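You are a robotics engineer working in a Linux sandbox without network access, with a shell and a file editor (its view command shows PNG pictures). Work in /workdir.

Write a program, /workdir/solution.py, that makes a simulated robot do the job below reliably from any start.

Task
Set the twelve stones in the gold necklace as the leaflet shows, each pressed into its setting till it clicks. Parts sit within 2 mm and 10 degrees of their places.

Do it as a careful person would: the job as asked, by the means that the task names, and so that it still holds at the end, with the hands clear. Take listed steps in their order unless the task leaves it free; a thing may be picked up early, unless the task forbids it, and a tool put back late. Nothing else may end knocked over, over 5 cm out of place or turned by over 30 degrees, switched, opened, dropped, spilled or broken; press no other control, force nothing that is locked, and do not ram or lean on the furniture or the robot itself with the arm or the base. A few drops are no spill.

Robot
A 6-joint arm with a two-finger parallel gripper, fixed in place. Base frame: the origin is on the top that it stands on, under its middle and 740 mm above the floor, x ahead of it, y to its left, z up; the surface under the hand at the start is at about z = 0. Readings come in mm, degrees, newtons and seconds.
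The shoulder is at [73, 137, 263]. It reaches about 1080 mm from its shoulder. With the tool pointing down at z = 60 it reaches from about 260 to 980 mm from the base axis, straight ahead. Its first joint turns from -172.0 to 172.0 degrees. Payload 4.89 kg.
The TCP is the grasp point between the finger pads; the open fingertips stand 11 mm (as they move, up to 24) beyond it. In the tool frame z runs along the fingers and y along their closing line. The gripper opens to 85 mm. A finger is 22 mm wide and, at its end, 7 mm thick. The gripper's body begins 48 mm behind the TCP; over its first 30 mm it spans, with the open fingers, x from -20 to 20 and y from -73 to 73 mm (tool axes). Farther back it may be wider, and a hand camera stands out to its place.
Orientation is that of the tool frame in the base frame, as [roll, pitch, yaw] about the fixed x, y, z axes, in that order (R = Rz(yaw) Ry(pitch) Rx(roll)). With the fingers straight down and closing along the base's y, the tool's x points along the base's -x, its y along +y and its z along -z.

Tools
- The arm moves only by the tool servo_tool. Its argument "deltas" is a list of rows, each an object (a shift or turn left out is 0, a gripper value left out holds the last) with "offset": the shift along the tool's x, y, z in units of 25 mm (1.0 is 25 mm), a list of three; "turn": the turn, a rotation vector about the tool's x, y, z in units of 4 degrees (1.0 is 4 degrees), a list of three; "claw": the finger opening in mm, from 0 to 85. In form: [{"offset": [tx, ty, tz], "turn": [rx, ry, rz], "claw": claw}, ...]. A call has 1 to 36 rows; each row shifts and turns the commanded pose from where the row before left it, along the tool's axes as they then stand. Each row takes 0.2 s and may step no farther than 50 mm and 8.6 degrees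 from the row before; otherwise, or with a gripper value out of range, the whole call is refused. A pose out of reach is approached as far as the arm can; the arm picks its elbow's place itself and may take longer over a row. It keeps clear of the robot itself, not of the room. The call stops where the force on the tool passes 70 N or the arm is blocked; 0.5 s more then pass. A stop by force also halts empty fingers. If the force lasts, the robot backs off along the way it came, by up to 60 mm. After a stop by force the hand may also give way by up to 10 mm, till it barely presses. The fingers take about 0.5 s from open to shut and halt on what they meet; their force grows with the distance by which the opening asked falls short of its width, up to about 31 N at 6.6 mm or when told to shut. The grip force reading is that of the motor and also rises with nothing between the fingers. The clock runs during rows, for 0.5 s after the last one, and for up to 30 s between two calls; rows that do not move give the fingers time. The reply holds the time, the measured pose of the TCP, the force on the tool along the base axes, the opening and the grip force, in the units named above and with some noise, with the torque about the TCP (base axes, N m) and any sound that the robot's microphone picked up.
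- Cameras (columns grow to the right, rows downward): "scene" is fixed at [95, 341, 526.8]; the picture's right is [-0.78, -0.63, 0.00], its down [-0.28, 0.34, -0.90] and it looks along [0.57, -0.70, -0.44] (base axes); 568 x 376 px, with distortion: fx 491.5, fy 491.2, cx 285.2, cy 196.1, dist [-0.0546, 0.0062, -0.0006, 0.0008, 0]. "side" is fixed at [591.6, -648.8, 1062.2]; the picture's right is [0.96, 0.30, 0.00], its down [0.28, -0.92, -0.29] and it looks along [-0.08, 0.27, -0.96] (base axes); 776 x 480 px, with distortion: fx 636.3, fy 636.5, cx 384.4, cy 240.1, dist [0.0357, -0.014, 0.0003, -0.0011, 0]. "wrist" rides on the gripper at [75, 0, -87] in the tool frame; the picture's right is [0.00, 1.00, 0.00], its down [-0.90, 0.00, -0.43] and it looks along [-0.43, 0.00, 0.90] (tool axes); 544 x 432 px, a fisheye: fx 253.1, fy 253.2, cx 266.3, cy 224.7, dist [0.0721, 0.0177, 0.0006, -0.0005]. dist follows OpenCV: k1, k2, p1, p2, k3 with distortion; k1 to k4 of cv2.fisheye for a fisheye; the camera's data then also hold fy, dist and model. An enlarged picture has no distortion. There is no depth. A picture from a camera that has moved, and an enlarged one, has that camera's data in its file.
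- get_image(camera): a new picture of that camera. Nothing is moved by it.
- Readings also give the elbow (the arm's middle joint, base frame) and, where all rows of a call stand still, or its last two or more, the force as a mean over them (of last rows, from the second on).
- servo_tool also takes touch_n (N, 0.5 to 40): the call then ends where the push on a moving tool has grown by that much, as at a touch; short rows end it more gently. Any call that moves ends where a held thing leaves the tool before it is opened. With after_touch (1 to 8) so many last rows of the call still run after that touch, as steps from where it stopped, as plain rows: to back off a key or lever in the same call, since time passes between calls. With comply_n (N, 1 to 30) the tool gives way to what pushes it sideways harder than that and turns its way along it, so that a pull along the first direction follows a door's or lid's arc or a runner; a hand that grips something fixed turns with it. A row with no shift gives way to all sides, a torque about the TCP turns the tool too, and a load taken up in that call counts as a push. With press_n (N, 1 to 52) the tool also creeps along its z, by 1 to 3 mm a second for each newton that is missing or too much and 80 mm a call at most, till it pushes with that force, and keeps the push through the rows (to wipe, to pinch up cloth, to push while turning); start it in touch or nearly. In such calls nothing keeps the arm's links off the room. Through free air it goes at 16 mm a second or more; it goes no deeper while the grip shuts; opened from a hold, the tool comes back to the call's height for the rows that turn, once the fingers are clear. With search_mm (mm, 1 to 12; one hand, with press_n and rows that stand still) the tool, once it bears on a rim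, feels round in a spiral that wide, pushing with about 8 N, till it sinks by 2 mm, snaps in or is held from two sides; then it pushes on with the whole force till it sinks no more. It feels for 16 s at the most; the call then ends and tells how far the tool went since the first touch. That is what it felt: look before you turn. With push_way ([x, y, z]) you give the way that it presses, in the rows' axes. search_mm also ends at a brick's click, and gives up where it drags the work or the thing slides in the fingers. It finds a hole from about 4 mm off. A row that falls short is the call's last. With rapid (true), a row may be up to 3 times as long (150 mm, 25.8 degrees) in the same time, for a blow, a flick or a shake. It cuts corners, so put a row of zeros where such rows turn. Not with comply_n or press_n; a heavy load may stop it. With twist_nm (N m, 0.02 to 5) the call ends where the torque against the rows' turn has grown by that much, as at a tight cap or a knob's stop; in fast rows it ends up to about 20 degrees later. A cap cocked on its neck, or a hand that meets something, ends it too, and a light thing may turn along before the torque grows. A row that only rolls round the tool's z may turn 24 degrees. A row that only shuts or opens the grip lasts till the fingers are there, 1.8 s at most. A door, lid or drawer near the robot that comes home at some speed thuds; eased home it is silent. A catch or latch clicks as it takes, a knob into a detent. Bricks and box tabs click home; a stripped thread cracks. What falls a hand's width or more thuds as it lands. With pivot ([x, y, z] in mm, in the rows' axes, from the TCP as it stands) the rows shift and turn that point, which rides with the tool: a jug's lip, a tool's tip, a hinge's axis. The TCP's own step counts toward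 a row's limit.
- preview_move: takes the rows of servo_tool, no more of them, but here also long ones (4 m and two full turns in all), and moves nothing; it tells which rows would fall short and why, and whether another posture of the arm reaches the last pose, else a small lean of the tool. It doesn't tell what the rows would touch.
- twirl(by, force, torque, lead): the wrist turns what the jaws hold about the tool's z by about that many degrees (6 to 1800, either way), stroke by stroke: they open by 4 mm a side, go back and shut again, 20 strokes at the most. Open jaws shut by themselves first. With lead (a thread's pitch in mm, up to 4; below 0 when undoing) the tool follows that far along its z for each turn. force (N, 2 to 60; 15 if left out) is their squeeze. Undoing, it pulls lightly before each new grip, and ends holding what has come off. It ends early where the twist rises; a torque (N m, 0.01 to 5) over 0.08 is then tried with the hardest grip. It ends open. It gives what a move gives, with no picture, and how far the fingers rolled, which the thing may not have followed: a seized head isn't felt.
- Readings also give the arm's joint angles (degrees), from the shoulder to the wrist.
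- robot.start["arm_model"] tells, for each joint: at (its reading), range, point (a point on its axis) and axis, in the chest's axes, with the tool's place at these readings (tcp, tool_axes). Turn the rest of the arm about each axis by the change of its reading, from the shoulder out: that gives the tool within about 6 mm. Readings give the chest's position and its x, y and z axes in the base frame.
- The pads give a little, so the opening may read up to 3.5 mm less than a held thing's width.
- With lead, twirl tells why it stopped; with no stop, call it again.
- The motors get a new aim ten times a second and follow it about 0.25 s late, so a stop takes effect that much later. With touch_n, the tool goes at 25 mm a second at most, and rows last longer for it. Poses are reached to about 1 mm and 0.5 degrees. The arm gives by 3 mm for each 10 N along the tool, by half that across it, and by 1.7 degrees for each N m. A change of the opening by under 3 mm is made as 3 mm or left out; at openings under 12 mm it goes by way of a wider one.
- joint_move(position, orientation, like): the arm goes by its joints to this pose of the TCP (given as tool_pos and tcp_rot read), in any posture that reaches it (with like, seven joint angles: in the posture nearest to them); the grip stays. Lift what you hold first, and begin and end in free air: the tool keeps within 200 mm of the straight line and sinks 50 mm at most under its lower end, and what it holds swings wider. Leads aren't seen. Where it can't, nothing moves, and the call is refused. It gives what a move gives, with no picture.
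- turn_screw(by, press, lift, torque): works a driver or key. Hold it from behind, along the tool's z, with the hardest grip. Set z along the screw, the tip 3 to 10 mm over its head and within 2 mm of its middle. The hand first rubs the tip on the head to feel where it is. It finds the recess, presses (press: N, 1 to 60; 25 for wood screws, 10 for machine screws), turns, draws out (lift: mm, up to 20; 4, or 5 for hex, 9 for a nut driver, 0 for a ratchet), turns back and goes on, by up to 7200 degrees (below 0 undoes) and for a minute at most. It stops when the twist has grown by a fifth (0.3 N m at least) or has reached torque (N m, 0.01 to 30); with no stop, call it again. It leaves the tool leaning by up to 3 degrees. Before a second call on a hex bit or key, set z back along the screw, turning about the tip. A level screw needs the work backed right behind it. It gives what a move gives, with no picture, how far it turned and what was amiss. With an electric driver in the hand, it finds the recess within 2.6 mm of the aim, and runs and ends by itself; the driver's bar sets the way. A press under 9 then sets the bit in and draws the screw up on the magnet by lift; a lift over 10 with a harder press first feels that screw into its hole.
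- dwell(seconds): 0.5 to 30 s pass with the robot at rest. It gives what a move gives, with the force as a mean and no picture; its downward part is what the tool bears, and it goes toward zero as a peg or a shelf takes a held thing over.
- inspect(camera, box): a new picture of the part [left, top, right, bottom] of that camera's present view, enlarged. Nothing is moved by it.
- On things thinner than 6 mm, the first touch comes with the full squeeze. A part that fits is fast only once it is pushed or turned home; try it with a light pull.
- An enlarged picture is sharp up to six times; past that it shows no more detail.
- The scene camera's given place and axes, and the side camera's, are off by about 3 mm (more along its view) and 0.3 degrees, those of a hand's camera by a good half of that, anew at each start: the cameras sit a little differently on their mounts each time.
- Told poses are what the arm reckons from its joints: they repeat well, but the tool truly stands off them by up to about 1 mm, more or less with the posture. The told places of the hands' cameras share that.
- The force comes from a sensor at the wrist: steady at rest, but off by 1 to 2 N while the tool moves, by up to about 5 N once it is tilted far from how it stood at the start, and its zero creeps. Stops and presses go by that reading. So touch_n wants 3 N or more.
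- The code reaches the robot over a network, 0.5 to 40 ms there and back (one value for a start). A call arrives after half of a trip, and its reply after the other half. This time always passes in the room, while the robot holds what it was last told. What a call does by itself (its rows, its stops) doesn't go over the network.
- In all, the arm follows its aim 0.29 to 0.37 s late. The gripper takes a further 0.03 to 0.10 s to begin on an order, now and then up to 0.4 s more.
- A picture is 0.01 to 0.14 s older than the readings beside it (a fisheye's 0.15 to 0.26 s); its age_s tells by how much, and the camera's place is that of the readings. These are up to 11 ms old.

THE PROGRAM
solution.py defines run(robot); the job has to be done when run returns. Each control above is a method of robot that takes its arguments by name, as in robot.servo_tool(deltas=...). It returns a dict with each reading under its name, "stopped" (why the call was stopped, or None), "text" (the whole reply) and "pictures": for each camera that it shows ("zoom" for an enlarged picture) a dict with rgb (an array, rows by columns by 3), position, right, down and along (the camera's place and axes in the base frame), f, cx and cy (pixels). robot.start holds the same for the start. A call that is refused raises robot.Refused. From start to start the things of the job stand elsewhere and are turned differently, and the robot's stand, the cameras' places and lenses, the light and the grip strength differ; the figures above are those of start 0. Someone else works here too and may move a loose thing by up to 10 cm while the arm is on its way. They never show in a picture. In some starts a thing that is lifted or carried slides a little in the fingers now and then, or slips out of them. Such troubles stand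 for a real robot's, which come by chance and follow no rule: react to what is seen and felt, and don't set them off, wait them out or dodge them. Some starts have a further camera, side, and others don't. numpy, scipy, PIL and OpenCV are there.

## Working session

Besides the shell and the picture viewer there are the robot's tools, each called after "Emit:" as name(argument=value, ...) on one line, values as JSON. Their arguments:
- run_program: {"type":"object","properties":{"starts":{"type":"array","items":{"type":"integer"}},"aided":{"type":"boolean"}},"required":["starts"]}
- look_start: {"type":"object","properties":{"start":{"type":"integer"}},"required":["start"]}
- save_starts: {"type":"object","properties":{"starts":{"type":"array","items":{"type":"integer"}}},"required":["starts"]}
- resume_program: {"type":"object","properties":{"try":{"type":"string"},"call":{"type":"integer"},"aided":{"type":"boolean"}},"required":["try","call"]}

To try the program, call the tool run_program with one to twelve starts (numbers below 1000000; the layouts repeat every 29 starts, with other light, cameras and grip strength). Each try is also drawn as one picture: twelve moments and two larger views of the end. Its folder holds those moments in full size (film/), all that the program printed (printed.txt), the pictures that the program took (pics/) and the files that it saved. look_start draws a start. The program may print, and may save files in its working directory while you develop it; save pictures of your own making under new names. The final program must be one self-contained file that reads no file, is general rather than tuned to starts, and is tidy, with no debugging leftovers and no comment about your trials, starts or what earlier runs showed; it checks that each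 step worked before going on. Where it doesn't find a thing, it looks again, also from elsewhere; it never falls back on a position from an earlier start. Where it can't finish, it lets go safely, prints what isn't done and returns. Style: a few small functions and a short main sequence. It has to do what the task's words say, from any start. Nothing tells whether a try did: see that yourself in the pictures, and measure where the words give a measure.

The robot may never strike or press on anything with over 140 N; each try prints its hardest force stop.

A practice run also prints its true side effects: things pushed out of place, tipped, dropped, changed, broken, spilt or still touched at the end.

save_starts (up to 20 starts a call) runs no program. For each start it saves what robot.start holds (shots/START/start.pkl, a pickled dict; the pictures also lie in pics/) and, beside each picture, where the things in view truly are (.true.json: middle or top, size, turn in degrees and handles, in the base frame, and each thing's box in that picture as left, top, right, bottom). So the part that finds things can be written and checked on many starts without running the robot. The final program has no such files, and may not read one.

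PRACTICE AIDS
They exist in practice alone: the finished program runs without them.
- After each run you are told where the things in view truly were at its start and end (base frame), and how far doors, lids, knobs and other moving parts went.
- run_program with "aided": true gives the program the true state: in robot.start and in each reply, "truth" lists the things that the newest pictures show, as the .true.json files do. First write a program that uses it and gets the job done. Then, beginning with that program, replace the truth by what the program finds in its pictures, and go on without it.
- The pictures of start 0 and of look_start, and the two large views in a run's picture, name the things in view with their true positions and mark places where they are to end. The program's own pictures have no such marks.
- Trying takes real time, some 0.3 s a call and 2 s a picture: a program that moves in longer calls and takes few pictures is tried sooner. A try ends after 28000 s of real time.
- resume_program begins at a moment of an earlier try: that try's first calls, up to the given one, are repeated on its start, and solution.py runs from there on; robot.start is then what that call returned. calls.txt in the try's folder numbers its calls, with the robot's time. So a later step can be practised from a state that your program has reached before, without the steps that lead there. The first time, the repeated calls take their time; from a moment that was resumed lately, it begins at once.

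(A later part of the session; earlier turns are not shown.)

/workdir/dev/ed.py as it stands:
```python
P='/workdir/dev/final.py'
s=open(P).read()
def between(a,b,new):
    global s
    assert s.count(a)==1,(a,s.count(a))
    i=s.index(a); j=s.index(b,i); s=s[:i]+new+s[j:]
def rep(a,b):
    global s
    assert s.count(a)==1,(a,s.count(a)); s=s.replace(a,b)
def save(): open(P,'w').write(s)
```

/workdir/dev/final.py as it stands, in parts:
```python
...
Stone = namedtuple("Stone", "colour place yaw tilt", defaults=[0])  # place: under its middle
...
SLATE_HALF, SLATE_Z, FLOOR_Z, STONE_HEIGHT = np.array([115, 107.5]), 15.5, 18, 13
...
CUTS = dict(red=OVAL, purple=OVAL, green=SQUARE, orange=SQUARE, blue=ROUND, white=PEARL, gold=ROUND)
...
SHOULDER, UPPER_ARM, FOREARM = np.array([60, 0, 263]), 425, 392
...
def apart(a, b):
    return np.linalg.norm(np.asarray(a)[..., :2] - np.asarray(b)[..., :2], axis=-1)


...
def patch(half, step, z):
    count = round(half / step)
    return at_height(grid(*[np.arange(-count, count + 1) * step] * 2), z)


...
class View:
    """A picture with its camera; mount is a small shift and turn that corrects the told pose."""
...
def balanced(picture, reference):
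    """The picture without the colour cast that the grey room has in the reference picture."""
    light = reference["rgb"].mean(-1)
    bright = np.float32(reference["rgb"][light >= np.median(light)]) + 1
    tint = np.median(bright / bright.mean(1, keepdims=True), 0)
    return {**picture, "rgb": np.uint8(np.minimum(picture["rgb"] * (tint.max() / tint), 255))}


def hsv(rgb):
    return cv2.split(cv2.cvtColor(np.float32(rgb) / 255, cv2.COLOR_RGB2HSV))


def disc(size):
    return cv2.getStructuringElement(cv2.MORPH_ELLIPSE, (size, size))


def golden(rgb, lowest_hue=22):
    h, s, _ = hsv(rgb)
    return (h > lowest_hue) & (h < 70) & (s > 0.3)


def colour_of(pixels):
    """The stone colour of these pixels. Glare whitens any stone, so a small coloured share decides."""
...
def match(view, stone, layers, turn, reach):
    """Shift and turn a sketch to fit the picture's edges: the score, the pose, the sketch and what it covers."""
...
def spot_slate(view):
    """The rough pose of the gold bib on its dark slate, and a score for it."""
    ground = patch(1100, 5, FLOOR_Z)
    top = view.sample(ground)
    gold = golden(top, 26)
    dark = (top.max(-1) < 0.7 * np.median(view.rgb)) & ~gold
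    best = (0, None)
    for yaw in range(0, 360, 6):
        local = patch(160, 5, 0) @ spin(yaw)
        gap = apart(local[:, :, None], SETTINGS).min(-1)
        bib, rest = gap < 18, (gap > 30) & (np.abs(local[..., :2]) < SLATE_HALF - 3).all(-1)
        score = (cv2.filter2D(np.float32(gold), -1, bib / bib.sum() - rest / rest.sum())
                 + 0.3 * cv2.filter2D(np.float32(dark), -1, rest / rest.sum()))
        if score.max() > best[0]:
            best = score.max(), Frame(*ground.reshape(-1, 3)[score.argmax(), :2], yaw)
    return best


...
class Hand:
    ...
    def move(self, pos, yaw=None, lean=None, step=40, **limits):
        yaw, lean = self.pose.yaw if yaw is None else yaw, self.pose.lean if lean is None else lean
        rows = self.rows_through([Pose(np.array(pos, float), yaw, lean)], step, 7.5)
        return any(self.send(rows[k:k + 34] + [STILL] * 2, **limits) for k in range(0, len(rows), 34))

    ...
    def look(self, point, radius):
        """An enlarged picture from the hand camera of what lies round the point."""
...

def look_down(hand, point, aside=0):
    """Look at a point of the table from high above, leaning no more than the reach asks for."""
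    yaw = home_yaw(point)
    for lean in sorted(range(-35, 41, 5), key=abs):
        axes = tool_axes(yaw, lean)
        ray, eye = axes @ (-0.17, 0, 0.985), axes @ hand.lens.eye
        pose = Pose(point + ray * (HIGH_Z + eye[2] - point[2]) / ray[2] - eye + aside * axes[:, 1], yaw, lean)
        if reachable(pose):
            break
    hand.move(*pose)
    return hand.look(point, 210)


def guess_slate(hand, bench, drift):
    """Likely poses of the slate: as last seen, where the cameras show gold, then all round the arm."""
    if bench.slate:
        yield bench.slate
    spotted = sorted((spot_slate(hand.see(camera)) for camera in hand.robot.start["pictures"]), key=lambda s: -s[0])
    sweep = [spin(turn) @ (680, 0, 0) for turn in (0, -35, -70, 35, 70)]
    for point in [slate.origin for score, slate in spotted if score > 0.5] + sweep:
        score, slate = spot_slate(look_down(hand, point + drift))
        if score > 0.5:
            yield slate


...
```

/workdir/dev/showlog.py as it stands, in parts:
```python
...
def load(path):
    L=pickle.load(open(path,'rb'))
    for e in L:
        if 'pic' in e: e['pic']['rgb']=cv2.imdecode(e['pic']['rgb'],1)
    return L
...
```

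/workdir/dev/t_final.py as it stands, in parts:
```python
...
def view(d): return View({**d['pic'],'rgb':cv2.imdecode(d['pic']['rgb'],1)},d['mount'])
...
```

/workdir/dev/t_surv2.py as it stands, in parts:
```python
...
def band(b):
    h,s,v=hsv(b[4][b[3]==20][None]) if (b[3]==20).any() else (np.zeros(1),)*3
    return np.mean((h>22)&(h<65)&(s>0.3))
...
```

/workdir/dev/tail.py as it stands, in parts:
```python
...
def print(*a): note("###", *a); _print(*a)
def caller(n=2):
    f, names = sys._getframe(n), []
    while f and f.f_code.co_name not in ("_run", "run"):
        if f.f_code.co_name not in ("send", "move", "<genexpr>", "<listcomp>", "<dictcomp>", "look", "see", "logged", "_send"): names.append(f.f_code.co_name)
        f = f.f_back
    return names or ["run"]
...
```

Emit:
resume_program(try="027_start1028", call=144, aided=true)

```text
start 1028: the program ran to its end; ended at 865 s after 444 calls; force stops 1, the hardest at 115 N; side effects: none; picture: runs/032_start1028/film.png
truly, at the start (base frame, mm): white pearl button middle [480.0, -245.0, 6.0], turned -120.0 degrees; square green stone middle [530.0, -280.0, 6.0], turned 145.0 degrees; round blue stone middle [771.0, -600.0, 6.0], turned -87.0 degrees; oval red stone middle [489.0, -313.0, 6.0], turned -18.0 degrees; round blue stone middle [790.0, -494.0, 6.0], turned -93.0 degrees; square green stone middle [699.0, -553.0, 6.0], turned -37.0 degrees; white pearl button middle [869.0, -499.0, 6.0], turned -88.0 degrees; white pearl button middle [634.0, -479.0, 6.0], turned 10.0 degrees; oval purple stone middle [536.0, -159.0, 6.0], turned 40.0 degrees; square orange stone middle [428.0, -216.0, 6.0], turned -172.0 degrees; oval purple stone middle [459.0, -157.0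, 6.0], turned -140.0 degrees; white pearl button middle [556.0, -408.0, 6.0], turned 136.0 degrees; gold spacer bead middle [468.0, 10.0, 5.0], turned 17.0 degrees; blue barrel bead middle [436.0, -25.0, 10.0], turned 79.0 degrees; white pearl bead middle [431.0, 47.0, 8.0], turned -173.0 degrees; white pearl bead middle [399.0, -62.0, 8.0], turned 123.0 degrees
truly, at the end (base frame, mm): white pearl button middle [677.0, -242.0, 24.0], turned -119.0 degrees; square green stone middle [661.0, -277.0, 24.0], turned 135.0 degrees; round blue stone middle [716.0, -369.0, 24.0], turned -117.0 degrees; oval red stone middle [683.0, -349.0, 24.0], turned -45.0 degrees; round blue stone middle [663.0, -316.0, 24.0], turned -93.0 degrees; square green stone middle [755.0, -371.0, 24.0], turned -45.0 degrees; white pearl button middle [790.0, -355.0, 24.0], turned -112.0 degrees; white pearl button middle [634.0, -479.0, 6.0], turned 10.0 degrees; oval purple stone middle [476.0, -143.0, 6.0], turned 41.0 degrees; square orange stone middle [655.0, -377.0, 24.0], turned -137.0 degrees; oval purple stone middle [631.0, -344.0, 24.0], turned 135.0 degrees; white pearl button middle [556.0, -408.0, 6.0], turned 136.0 degrees; setting slate middle [707.0, -325.0, 10.0], turned -45.0 degrees; necklace leaflet middle [950.0, -186.0, 133.0], turned -49.0 degrees
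With 4 stones set: stopped in row 12: the force on the tool passed its limit at 115 N (the readings are from after the stop); the commanded pose is now the measured one
With 4 stones set: the green stone did not click into its setting
With 4 stones set: the green stone did not click into its setting
With 8 stones set: the purple stone is not where it was
With 9 stones set: the purple stone is not where it was
With 9 stones set: the purple stone is not where it was
Not done: purple, white, white
```

```bash
cd /workdir; cp dev/final.py solution.py; d=$(ls -d runs/032*); grep -h -E "^###|^PARK|^PLAN_GRASP \('green|^EXAMINE \('green|^SET_STONE" $d/dev.txt | cut -c1-160 | head -14
```

```text
### With 4 stones set: stopped in row 12: the force on the tool passed its limit at 115 N (the readings are from after the stop); the commanded pose is now the 
PLAN_GRASP ('green', array([60.8,  0.8, 18. ]), 'turn', -8, 'lean', 0, False, 'room', 4.5) cpu 0.0
EXAMINE ('green', 'tilt', 0, 32) cpu 3.0
PLAN_GRASP ('green', array([61.6,  0.9, 18. ]), 'turn', -13, 'lean', 0, False, 'room', 5.3) cpu 0.0
PARK ('green', 0) cpu 0.0
PLAN_GRASP ('green', array([-0. , 35. , 15.5]), 'turn', 20, 'lean', 0, True, 'room', 2.8) cpu 0.0
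EXAMINE ('green', 'tilt', 0, 334) cpu 3.1
PLAN_GRASP ('green', array([ 1.1, 34.4, 15.5]), 'turn', 19, 'lean', 0, True, 'room', 2.8) cpu 0.0
### With 4 stones set: the green stone did not click into its setting
PLAN_GRASP ('green', array([65.4, -1.2, 18. ]), 'turn', -6, 'lean', 0, False, 'room', 4.0) cpu 0.0
EXAMINE ('green', 'tilt', 0, 40) cpu 0.2
PLAN_GRASP ('green', array([65.7, -0.6, 18. ]), 'turn', -5, 'lean', 0, False, 'room', 4.5) cpu 0.0
PARK ('green', 0) cpu 0.0
PLAN_GRASP ('green', array([ 0. , 35. , 15.5]), 'turn', 20, 'lean', 0, True, 'room', 2.8) cpu 0.0
```

```bash
cd /workdir; d=$(ls -d runs/032*); sed -n 1,22p $d/dev.txt | cut -c1-200; echo ...; grep -n -E "^###|^MEASURE|^LINE_UP|^FIT (set_stone|line_up)|^SET_STONE" $d/dev.txt | cut -c1-230 | sed -n 1,16p
```

```text
   withdraw t 222.9 [ 684.2 -276.6  339.7] -135 25 F [-1.4, -0.5, 1.3] w 85.0 0.1   
   grip<withdraw t 224.0 [ 684.2 -276.6  339.7] -135 25 F [-1.0, -0.4, 1.3] w 85.0 0.0   
   pic 0 guess_slate 
   look_down<guess_slate<look_over t 227.9 [902.3  23.  316.1] -172 16 F [-5.7, -2.6, 2.1] w 85.0 0.1 stopped in row 12: the force on the tool passed its limit at  
### With 4 stones set: stopped in row 12: the force on the tool passed its limit at 115 N (the readings are from after the stop); the commanded pose is now the measured one
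   withdraw t 229.1 [902.4  22.8 316. ] -172 16 F [-5.4, -1.8, 1.7] w 85.3 0.2   
   grip<withdraw t 230.1 [902.4  22.8 316. ] -172 16 F [-5.8, -1.7, 2.2] w 85.3 0.5   
   pic 1 guess_slate 
   look_down<guess_slate<look_over t 233.6 [649.9  33.8 310.1] 170 0 F [0.1, 0.0, 0.2] w 85.0 0.1   
   pic 2 look_down 
   look_down<guess_slate<look_over t 237.9 [ 524.4 -361.5  308.2] 129 0 F [-0.1, 0.3, 0.7] w 85.0 0.1   
   pic 3 look_down 
   measure_slate<look_over t 242.7 [ 709.3 -316.2  309.7] -138 0 F [-0.3, 0.0, 0.4] w 85.0 0.1   
   pic 4 measure_slate 
FIND_FLOORS (7, '') cpu 0.2
FIT find_seated red [ 9.  -1.8] 2 0.78 True 0
FIT find_seated blue [ 8.  -3.2] 0 0.9 True 0
FIT find_seated blue [9.  0.4] 0 0.74 True 0
FIT find_seated green [ 6.  -3.8] 4 0.81 True 0
   measure_slate<look_over t 245.5 [ 726.3 -341.2  169.3] 170 0 F [0.2, -0.2, 0.4] w 85.0 0.0   
   pic 5 measure_slate 
FIND_FLOORS (7, '') cpu 0.2
...
5:### With 4 stones set: stopped in row 12: the force on the tool passed its limit at 115 N (the readings are from after the stop); the commanded pose is now the measured one
34:MEASURE_SLATE (True, (array([ 707.8, -325. ]), np.float64(315.0)), [0.04, -0.0, -0.02, 0.0, 0.0, 0.0], {5, 6, 7, 8, 9, 10, 11}) cpu 1.2
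100:FIT line_up green [-0.8 -2.2] 6 0.47 True 0
102:LINE_UP (4, 'held', array([ 0.3,  0.4, 28.4]), 'goal', Pose(pos=array([ 755. , -370. ,   46.4]), yaw=np.float64(-140.98153155312642), lean=0)) cpu 0.1
109:FIT set_stone green [0.6 0. ] -4 0.76 True 0
126:### With 4 stones set: the green stone did not click into its setting
151:MEASURE_SLATE (True, (array([ 708. , -324.9]), np.float64(315.0)), [0.07, -0.01, -0.03, 0.0, 0.0, 0.0], {5, 6, 7, 8, 9, 10, 11}) cpu 1.2
212:FIT line_up green [-0.6 -0.4] -2 0.46 True 0
214:LINE_UP (4, 'held', array([ 0.3,  0.5, 27.9]), 'goal', None) cpu 0.1
232:FIT line_up green [-0.2 -1.4] 8 0.48 True 0
234:LINE_UP (4, 'held', array([-0.3,  0.2, 28. ]), 'goal', Pose(pos=array([ 754.1, -371. ,   46. ]), yaw=np.float64(-142.99461923942562), lean=0)) cpu 0.1
241:FIT set_stone green [0.4 0.2] -6 0.75 True 0
258:### With 4 stones set: the green stone did not click into its setting
283:MEASURE_SLATE (True, (array([ 708. , -325.1]), np.float64(315.0)), [0.09, -0.01, -0.05, 0.0, 0.01, 0.0], {5, 6, 7, 8, 9, 10, 11}) cpu 1.2
346:FIT line_up green [-0.4  1. ] 0 0.46 True 0
348:LINE_UP (4, 'held', array([-0.1, -0.4, 28.6]), 'goal', Pose(pos=array([ 753.6, -372.7,   46.6]), yaw=np.float64(-135.0131250806076), lean=0)) cpu 0.1
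```

```bash
cd /workdir; d=$(ls -d runs/032*); grep -n -E "^###|^PLAN_GRASP \('purple|^FIT examine purple|^FIND_STONES" $d/dev.txt | cut -c1-170 | tail -26
```

```text
438:FIT examine purple [10. -2.] 48 0.04 False 0
439:FIT examine purple [10.  -4.6] -92 0.05 False 90
440:FIT examine purple [10.  -4.8] -98 0.06 False 133
441:FIT examine purple [10.  -1.4] -142 0.06 False 180
442:### With 8 stones set: the purple stone is not where it was
507:FIND_STONES [('blue', -404, 20, 0, 3), ('purple', -292, -34, 0, 0), ('purple', -294, -57, 0, 0), ('blue', -461, -38, 0, 3), ('purple', -513, 22, 0, 2), ('gold', -404,
508:PLAN_GRASP ('purple', array([-293.8,  -56.5,    0. ]), 'turn', -2, 'lean', 0, False, 'room', 7.5) cpu 0.0
512:FIT examine purple [-0.8 -0.8] 0 0.68 True 0
514:PLAN_GRASP ('purple', array([-293.8,  -57.7,    0. ]), 'turn', -2, 'lean', 0, False, 'room', 8.3) cpu 0.0
524:PLAN_GRASP ('purple', array([-0. , 35. , 15.5]), 'turn', 15, 'lean', 0, True, 'room', 2.8) cpu 0.0
528:FIT examine purple [ 0.8 -1.2] 2 0.72 True 0
530:PLAN_GRASP ('purple', array([ 1.4, 34.7, 15.5]), 'turn', 17, 'lean', 0, True, 'room', 2.8) cpu 0.0
561:PLAN_GRASP ('purple', array([-291.5,  -33.1,    0. ]), 'turn', -95, 'lean', 0, True, 'room', 87.4) cpu 0.0
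565:FIT examine purple [-1.8  0.4] 2 0.75 False 0
566:FIT examine purple [-2.4  1.6] -10 0.46 False 90
567:FIT examine purple [-1.2  4. ] 172 0.47 False 133
568:FIT examine purple [-2.8  2.6] -6 0.66 False 180
569:### With 9 stones set: the purple stone is not where it was
637:FIND_STONES [('purple', -292, -37, 0, 1), ('blue', -403, 20, 0, 4), ('white', 56, -163, 0, 0), ('white', -48, -168, 0, 0), ('gold', -403, 68, 0, 5), ('white', -403, -
638:PLAN_GRASP ('purple', array([-292.1,  -37.3,    0. ]), 'turn', -93, 'lean', 0, True, 'room', 88.1) cpu 0.0
643:FIT examine purple [0.4 2.6] 0 0.75 False 0
644:FIT examine purple [-0.4  3.6] -10 0.45 False 90
645:FIT examine purple [0.  4.6] -170 0.46 False 133
646:FIT examine purple [-1.   4.8] -6 0.68 False 180
647:### With 9 stones set: the purple stone is not where it was
648:### Not done: purple, white, white
```

View /workdir/runs/032_start1028/film.png

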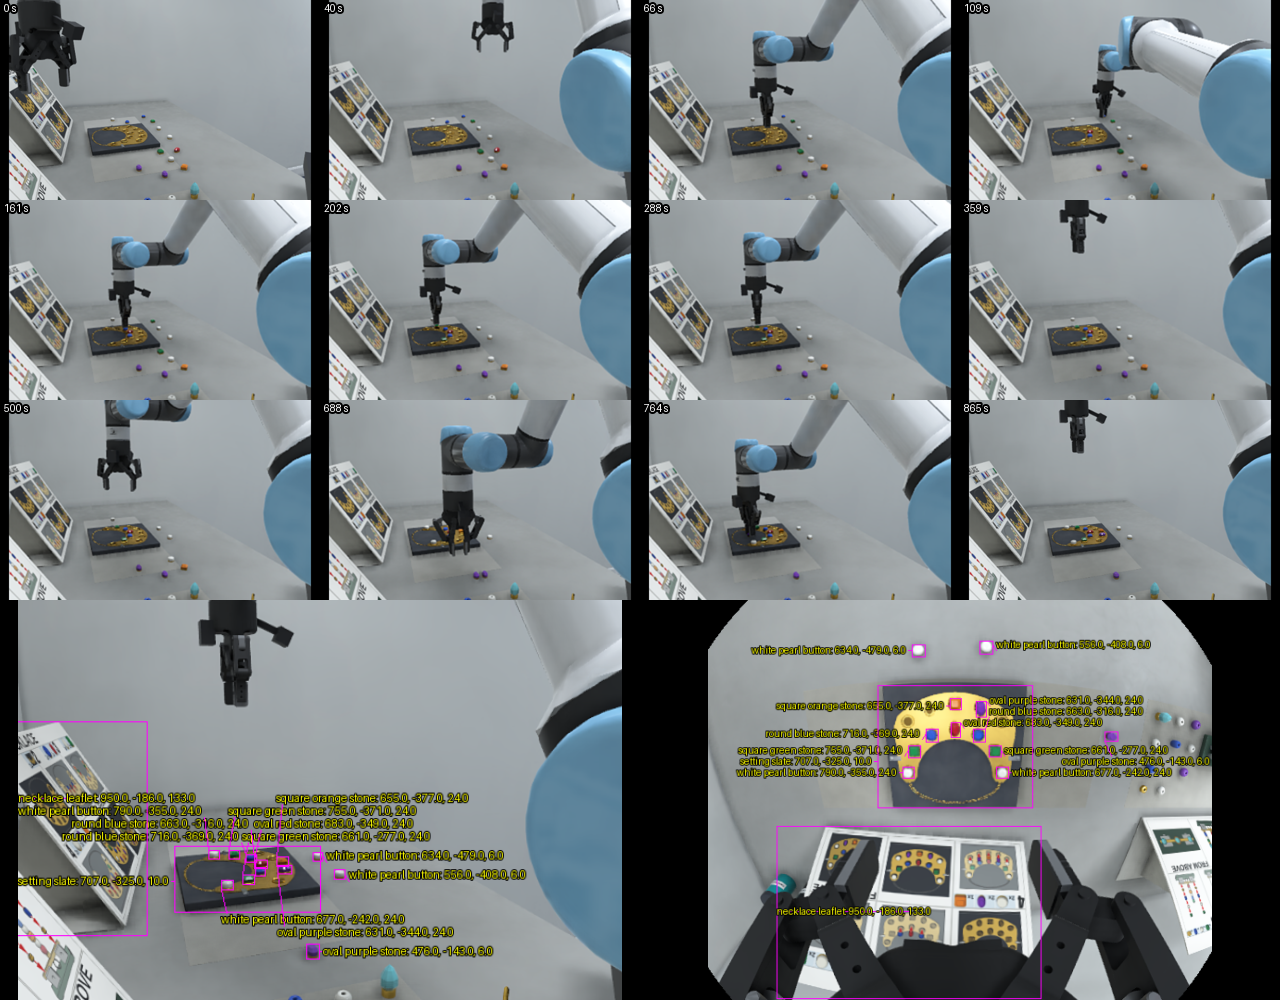

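```bash
cd /workdir/dev; cat > t_r32.py <<'EOF'
import pickle,glob,json,cv2,numpy as np, final as F
from PIL import Image, ImageDraw
L=pickle.load(open(glob.glob('../runs/032*/log.pkl')[0],'rb'))
for e in L: e['pic']['rgb']=cv2.imdecode(e['pic']['rgb'],1)
true_ref={'rgb':np.array(Image.open('../runs/027_start1028/pics/000_wrist.png').convert('RGB'))}
used_ref=L[0]['pic']
def tint(ref):
    light=ref['rgb'].mean(-1); b=np.float32(ref['rgb'][light>=np.median(light)])+1
    return np.median(b/b.mean(1,keepdims=True),0)
if __name__=="__main__":
    print('tints',tint(true_ref),tint(used_ref))
    sc,sl=F.spot_slate(F.View(F.balanced(L[0]['pic'],used_ref))); print('guess',sc,sl.origin)
    ks=[k for k,e in enumerate(L) if e['tag']=='line_up'][:4]+[k for k,e in enumerate(L) if e['tag']=='pick_up'][-3:]
    im=Image.new('RGB',(4*330,2*330))
    for n,k in enumerate(ks):
        e=L[k]; p=Image.fromarray(e['pic']['rgb']).resize((330,330)); ImageDraw.Draw(p).text((4,4),str(k),fill='red'); im.paste(p,(n%4*330,n//4*330))
        who,a,b,s=e['fits'][0]; st=F.Stone(*a)
        for ref in (used_ref,true_ref):
            v=F.View(F.balanced(e['pic'],ref),e['mount'])
            score,r,drawn,crop=F.match(v,st,F.CUTS[st.colour].layers,12 if who=='line_up' else 180,6 if who=='line_up' else 10)
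            print(k,who,st.colour,round(float(score),2),round(r.yaw-st.yaw),'band',round(F.golden(crop)[drawn==F.BAND].mean(),2),F.colour_of(crop[(cv2.erode(drawn,F.disc(9))>F.BAND)]),end=' | ')
        print([(t['centre'],t['yaw'],t['tilt']) for t in e['truth'] if st.colour in t['name'] and F.apart(t['centre'],st.place)<15], round(np.degrees(np.arctan2(e['axes'][1,0],e['axes'][0,0]))))
    im.save('../tmp/m32.png')
EOF
python3 t_r32.py
```

```text
tints [0.9711752 1.0129151 1.0153846] [0.972332  1.0138649 1.0139999]
guess 1.0156841 [1035.   95.    0.]
22 line_up green 0.47 6 band 0.99 green | 22 line_up green 0.47 6 band 0.99 green | [([763.0, -364.0, 46.0], -135.0, 0)] -135
42 line_up green 0.46 8 band 0.94 green | 42 line_up green 0.46 -2 band 0.91 green | [([763.0, -364.0, 47.0], 135.0, 0)] -135
44 line_up green 0.48 8 band 0.92 green | 44 line_up green 0.48 8 band 0.92 green | [([761.0, -365.0, 47.0], 45.0, 0)] -135
64 line_up green 0.46 0 band 0.89 green | 64 line_up green 0.46 0 band 0.89 green | [([764.0, -363.0, 46.0], -45.0, 0)] -135
90 examine purple 0.72 2 band 0.17 purple | 90 examine purple 0.72 2 band 0.17 purple | [([733.0, -301.0, 22.0], 151.0, 0)] -120
93 examine purple 0.75 2 band 0.12 purple | 93 examine purple 0.75 2 band 0.12 purple | [([476.0, -143.0, 6.0], 41.0, 0)] 130
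110 examine purple 0.75 0 band 0.12 purple | 110 examine purple 0.75 0 band 0.12 purple | [([476.0, -143.0, 6.0], 41.0, 0)] 132
```

View /workdir/tmp/m32.png

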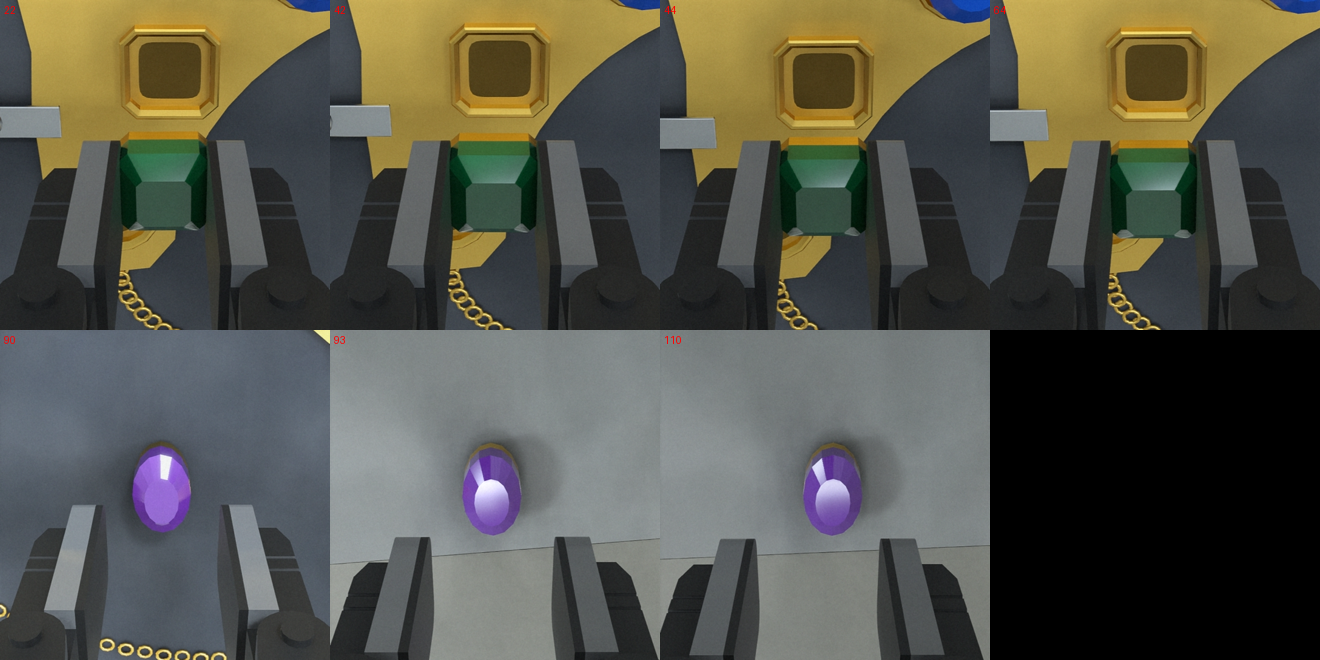

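```bash
cd /workdir/dev; cat > t_r32b.py <<'EOF'
from t_r32 import *
def load(p):
    L=pickle.load(open(p,'rb'))
    for e in L: e['pic']['rgb']=cv2.imdecode(e['pic']['rgb'],1)
    return L
L30=load('../runs/030_start1028/log.pkl')
g30=[e for e in L30 if e['tag']=='line_up' and e['fits'][0][1][0]=='green']
print('mount',g30[0]['mount'].round(2))
tiles=[]
for e,m in [(L[22],L[22]['mount']),(L[22],g30[0]['mount']),(g30[1],g30[1]['mount']),(g30[1],np.zeros(6))]:
    st=F.Stone(*e['fits'][0][1]); v=F.View(F.balanced(e['pic'],true_ref),m)
    score,r,drawn,crop=F.match(v,st,F.CUTS[st.colour].layers,12,6)
    print(round(float(score),2),round(r.yaw-st.yaw),(r.place-st.place).round(1),st.place.round(1),e['pos'].round(1),v.eye.round(1),round(v.f),[t['centre'] for t in e['truth'] if 'green' in t['name'] and t['centre'][2]>30])
    c=crop.copy(); c[cv2.Canny(drawn*4,20,30)>0]=(255,0,255); tiles.append(cv2.resize(c,None,fx=1.8,fy=1.8))
Image.fromarray(np.hstack(tiles)).save('../tmp/m32b.png')
EOF
python3 t_r32b.py
```

```text
mount [ 0.22  1.05 -5.42 -0.06  0.15  0.07]
0.47 6 [-0.8 -2.2  0. ] [ 762.4 -364.1   39.5] [ 762.7 -364.2   67.9] [ 709.4 -416.8  154.8] 1186 [[763.0, -364.0, 46.0]]
0.7 0 [1.2 0.8 0. ] [ 762.4 -364.1   39.5] [ 762.7 -364.2   67.9] [ 708.2 -417.6  160.1] 1186 [[763.0, -364.0, 46.0]]
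0.68 0 [ 0.4 -0.4  0. ] [ 761.9 -363.    40.4] [ 762.2 -363.1   68. ] [ 707.8 -417.   160.1] 1179 [[762.0, -364.0, 47.0]]
0.49 4 [-1.4 -3.4  0. ] [ 761.9 -363.    40.4] [ 762.2 -363.1   68. ] [ 709.  -416.2  154.8] 1179 [[762.0, -364.0, 47.0]]
```

View /workdir/tmp/m32b.png

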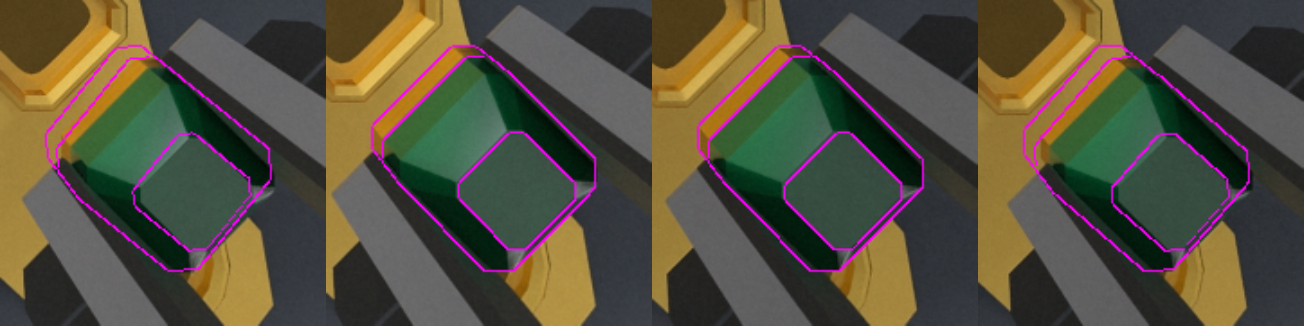

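```bash
cd /workdir/dev; cat > t_band.py <<'EOF'
import pickle,glob,json,cv2,numpy as np, final as F, os
from PIL import Image
from multiprocessing import Pool
def shares(crop,drawn):
    h,s,v=F.hsv(crop); b=drawn==F.BAND
    return [round(float(((h>lo)&(h<70)&(s>t))[b].mean()),2) for lo,t in ((22,.3),(15,.25),(15,.2),(15,.15))]
def one(d):
    out=[]
    if not os.path.exists(d+'/log.pkl') or not os.path.exists(d+'/pics/000_wrist.png'): return out
    ref={'rgb':np.array(Image.open(d+'/pics/000_wrist.png').convert('RGB'))}
    for e in pickle.load(open(d+'/log.pkl','rb')):
        if e['tag']!='pick_up' or not e.get('fits'): continue
        st=F.Stone(*e['fits'][0][1][:3]); e['pic']['rgb']=cv2.imdecode(e['pic']['rgb'],1)
        v=F.View(F.balanced(e['pic'],ref),e['mount'])
        score,r,drawn,crop=F.match(v,st,F.CUTS[st.colour].layers,180,10)
        near=[t for t in e['truth'] or [] if F.apart(t['centre'],r.place)<8]
        name=near[0]['name']+(' tilted' if near[0].get('tilt') else '') if near else 'none'
        out.append((d[-14:],st.colour,name,round(float(score),2),shares(crop,drawn)))
    return out
if __name__=="__main__":
    ds=[d for d in sorted(glob.glob('../runs/0*')) if int(d[8:11])>=13]
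    with Pool(8) as p: R=sum(p.map(one,ds),[])
    pickle.dump(R,open('../tmp/band.pkl','wb'))
    for n in sorted({(r[1],r[2]) for r in R}):
        s=[r for r in R if (r[1],r[2])==n]; a=np.array([[r[3],*r[4]] for r in s])
        print(n,len(s),'min',a.min(0),'p5',np.percentile(a,5,axis=0).round(2),'max',a.max(0))
EOF
nproc; time python3 t_band.py
```

```text
2
('blue', 'blue barrel bead') 1 min [0.46 0.   0.   0.   0.  ] p5 [0.46 0.   0.   0.   0.  ] max [0.46 0.   0.   0.   0.  ]
('blue', 'none') 7 min [0.02 0.   0.   0.   0.  ] p5 [0.03 0.   0.   0.   0.  ] max [0.67 0.01 0.01 0.01 0.01]
('blue', 'round blue stone') 117 min [0.73 0.45 0.52 0.57 0.63] p5 [0.75 0.52 0.58 0.63 0.68] max [0.85 0.92 0.94 0.96 0.98]
('blue', 'round blue stone tilted') 9 min [0.36 0.   0.   0.   0.  ] p5 [0.36 0.   0.   0.   0.  ] max [0.7  0.23 0.24 0.25 0.26]
('green', 'none') 7 min [0.01 0.   0.   0.   0.  ] p5 [0.02 0.   0.   0.   0.  ] max [0.15 0.   0.   0.   0.  ]
('green', 'square green stone') 109 min [0.67 0.38 0.45 0.46 0.5 ] p5 [0.71 0.68 0.71 0.73 0.76] max [0.85 0.99 0.99 1.   1.  ]
('green', 'square green stone tilted') 10 min [0.26 0.   0.   0.   0.  ] p5 [0.26 0.   0.   0.   0.  ] max [0.68 0.24 0.24 0.24 0.24]
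('orange', 'square orange stone') 45 min [0.73 0.71 0.74 0.77 0.79] p5 [0.73 0.8  0.83 0.88 0.9 ] max [0.82 0.98 1.   1.   1.  ]
('orange', 'square orange stone tilted') 4 min [0.28 0.02 0.03 0.03 0.03] p5 [0.3  0.03 0.06 0.06 0.06] max [0.64 0.42 1.   1.   1.  ]
('purple', 'none') 3 min [0.05 0.   0.   0.   0.  ] p5 [0.05 0.   0.   0.   0.  ] max [0.65 0.01 0.01 0.02 0.02]
('purple', 'oval purple stone') 94 min [0.74 0.36 0.45 0.5  0.52] p5 [0.76 0.5  0.58 0.63 0.69] max [0.85 0.82 0.91 0.96 0.98]
('purple', 'oval purple stone tilted') 16 min [0.23 0.   0.   0.   0.  ] p5 [0.39 0.   0.   0.01 0.01] max [0.71 0.28 0.29 0.29 0.29]
('purple', 'purple round bead') 3 min [0.44 0.   0.   0.   0.  ] p5 [0.44 0.   0.   0.   0.  ] max [0.46 0.   0.   0.   0.  ]
('red', 'none') 8 min [0.04 0.   0.   0.   0.  ] p5 [0.04 0.   0.   0.   0.  ] max [0.67 0.04 0.04 0.04 0.04]
('red', 'oval red stone') 77 min [0.73 0.46 0.52 0.56 0.59] p5 [0.75 0.53 0.64 0.69 0.72] max [0.9 1.  1.  1.  1. ]
('red', 'oval red stone tilted') 141 min [0.35 0.   0.   0.   0.  ] p5 [0.43 0.   0.   0.02 0.04] max [0.71 0.33 0.34 0.35 0.42]
('white', 'none') 1 min [0.05 0.   0.   0.   0.  ] p5 [0.05 0.   0.   0.   0.  ] max [0.05 0.   0.   0.   0.  ]
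('white', 'white pearl button') 204 min [0.73 0.46 0.54 0.59 0.65] p5 [0.82 0.6  0.66 0.72 0.79] max [0.94 0.9  0.94 0.97 1.  ]
('white', 'white pearl button tilted') 6 min [0.43 0.   0.   0.   0.  ] p5 [0.46 0.   0.   0.   0.  ] max [0.87 0.83 0.85 0.86 0.87]
real	2m26.645s
user	4m10.376s
sys	0m4.332s
```

```bash
cd /workdir/dev; python3 - <<'EOF'
from t_r32 import *
for k in (93,110):
    e=L[k]; st=F.Stone(*e['fits'][0][1]); v=F.View(F.balanced(e['pic'],true_ref),np.array([0.22,1.05,-5.42,-0.06,0.15,0.07]))
    score,r,drawn,crop=F.match(v,st,F.CUTS[st.colour].layers,180,10); print(k,round(float(score),2),'band',round(F.golden(crop)[drawn==F.BAND].mean(),2))
EOF
cat > e26.py <<'EOF'
from ed import *
rep('''    """The rough pose of the gold bib on its dark slate, and a score for it."""
    ground = patch(1100, 5, FLOOR_Z)
''','''    """The rough pose of the gold bib on its dark slate, within the arm's reach, and a score for it."""
    ground = patch(1100, 5, FLOOR_Z)
''')
rep('''        if score.max() > best[0]:
''','''        score[apart(ground, SHOULDER) > 880] = 0
        if score.max() > best[0]:
''')
rep("def look_down(hand, point, aside=0):","def look_down(hand, point, aside=0, **limits):")
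rep("    hand.move(*pose)\n    return hand.look(point, 210)","    hand.move(*pose, **limits)\n    return hand.look(point, 210)")
rep("spot_slate(look_down(hand, point + drift))","spot_slate(look_down(hand, point + drift, touch_n=15))")
save()
EOF
python3 e26.py; awk 'length>120 {print FILENAME": "FNR": "length}' final.py
cat > sweep.py <<'EOF'


_spot = spot_slate
def spot_slate(view):
    r = _spot(view)
    return r if caller()[0] == "guess_slate" and "dist" not in view.picture and SEEN.append(1) is None and len(SEEN) > 5 else (0, None)
SEEN = []
def set_stone(hand, bench, index): raise KeyboardInterrupt
_run2 = run
def run(robot):
    with suppress(KeyboardInterrupt): _run2(robot)
EOF
cat final.py tail.py sweep.py > ../solution.py
```

```text
93 0.84 band 0.62
110 0.83 band 0.6
```

Emit:
run_program(starts=[1028], aided=true)

```text
start 1028: the program ran to its end; ended at 212 s after 56 calls; force stops 0; side effects: none; picture: runs/033_start1028/film.png
truly, at the start (base frame, mm): white pearl button middle [480.0, -245.0, 6.0], turned -120.0 degrees; square green stone middle [530.0, -280.0, 6.0], turned 145.0 degrees; round blue stone middle [771.0, -600.0, 6.0], turned -87.0 degrees; oval red stone middle [489.0, -313.0, 6.0], turned -18.0 degrees; round blue stone middle [790.0, -494.0, 6.0], turned -93.0 degrees; square green stone middle [699.0, -553.0, 6.0], turned -37.0 degrees; white pearl button middle [869.0, -499.0, 6.0], turned -88.0 degrees; white pearl button middle [634.0, -479.0, 6.0], turned 10.0 degrees; oval purple stone middle [536.0, -159.0, 6.0], turned 40.0 degrees; square orange stone middle [428.0, -216.0, 6.0], turned -172.0 degrees; oval purple stone middle [459.0, -157.0, 6.0], turned -140.0 degrees; white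 pearl button middle [556.0, -408.0, 6.0], turned 136.0 degrees; gold spacer bead middle [468.0, 10.0, 5.0], turned 17.0 degrees; blue barrel bead middle [436.0, -25.0, 10.0], turned 79.0 degrees; white pearl bead middle [431.0, 47.0, 8.0], turned -173.0 degrees; white pearl bead middle [399.0, -62.0, 8.0], turned 123.0 degrees
truly, at the end (base frame, mm): white pearl button middle [480.0, -245.0, 6.0], turned -120.0 degrees; square green stone middle [530.0, -280.0, 6.0], turned 145.0 degrees; round blue stone middle [771.0, -600.0, 6.0], turned -87.0 degrees; oval red stone middle [489.0, -313.0, 6.0], turned -18.0 degrees; round blue stone middle [790.0, -494.0, 6.0], turned -93.0 degrees; square green stone middle [699.0, -553.0, 6.0], turned -37.0 degrees; white pearl button middle [869.0, -499.0, 6.0], turned -88.0 degrees; white pearl button middle [634.0, -479.0, 6.0], turned 10.0 degrees; oval purple stone middle [536.0, -159.0, 6.0], turned 40.0 degrees; square orange stone middle [428.0, -216.0, 6.0], turned -172.0 degrees; oval purple stone middle [459.0, -157.0, 6.0], turned -140.0 degrees; white pearl button middle [556.0, -408.0, 6.0], turned 136.0 degrees; gold spacer bead middle [468.0, 10.0, 5.0], turned 17.0 degrees; blue barrel bead middle [436.0, -25.0, 10.0], turned 79.0 degrees; white pearl bead middle [431.0, 47.0, 8.0], turned -173.0 degrees; white pearl bead middle [399.0, -62.0, 8.0], turned 123.0 degrees
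With 0 stones set: the necklace was not found
```

```bash
cd /workdir; cp dev/final.py solution.py; grep -E "guess_slate|^###|^MEASURE" runs/033*/dev.txt | grep -v " pic " | cut -c1-190
```

```text
   look_down<guess_slate<look_over t 10.7 [686.1  -1.9 309.9] 168 0 F [-0.2, 0.1, -0.1] w 85.3 0.2   
   look_down<guess_slate<look_over t 29.7 [ 559.9 -395.   308.6] 130 0 F [-0.1, 0.2, -0.4] w 85.3 0.0   
   look_down<guess_slate<look_over t 48.8 [ 231.9 -644.5  309.6] 94 0 F [-0.1, 0.3, 0.1] w 85.3 0.2   
   look_down<guess_slate<look_over t 93.3 [556.1 356.6 307.7] -158 0 F [-0.3, 0.0, 0.2] w 85.3 0.1 stopped in row 28: the force on the tool changed by as much   
   look_down<guess_slate<look_over t 113.1 [235.3 643.3 309.7] -117 0 F [-0.1, -0.2, 0.2] w 85.3 0.1   
### With 0 stones set: the necklace was not found
   look_down<guess_slate<look_over t 151.7 [651.1  34.6 312. ] 171 0 F [-0.1, 0.2, 0.3] w 85.3 0.1   
   look_down<guess_slate<look_over t 170.7 [ 523.2 -361.3  309.3] 129 0 F [-0.3, 0.3, 0.3] w 85.3 0.1   
MEASURE_SLATE (True, (array([ 706.7, -324.8]), np.float64(315.1)), [-0.01, 0.02, -5.64, -0.24, 0.21, 0.06], {0, 1, 2, 3, 4, 5, 6, 7, 8, 9, 10, 11}) cpu 0.9
```

```bash
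cd /workdir; cp dev/final.py solution.py; cp dev/final.py dev/final_v5.py; md5sum solution.py; wc -l solution.py; grep -c -E "truth|pickle|open\(|ALREADY" solution.py
```

```text
5197ab3b3b853a5af77de1b77a53bdcf  solution.py
767 solution.py
0
```

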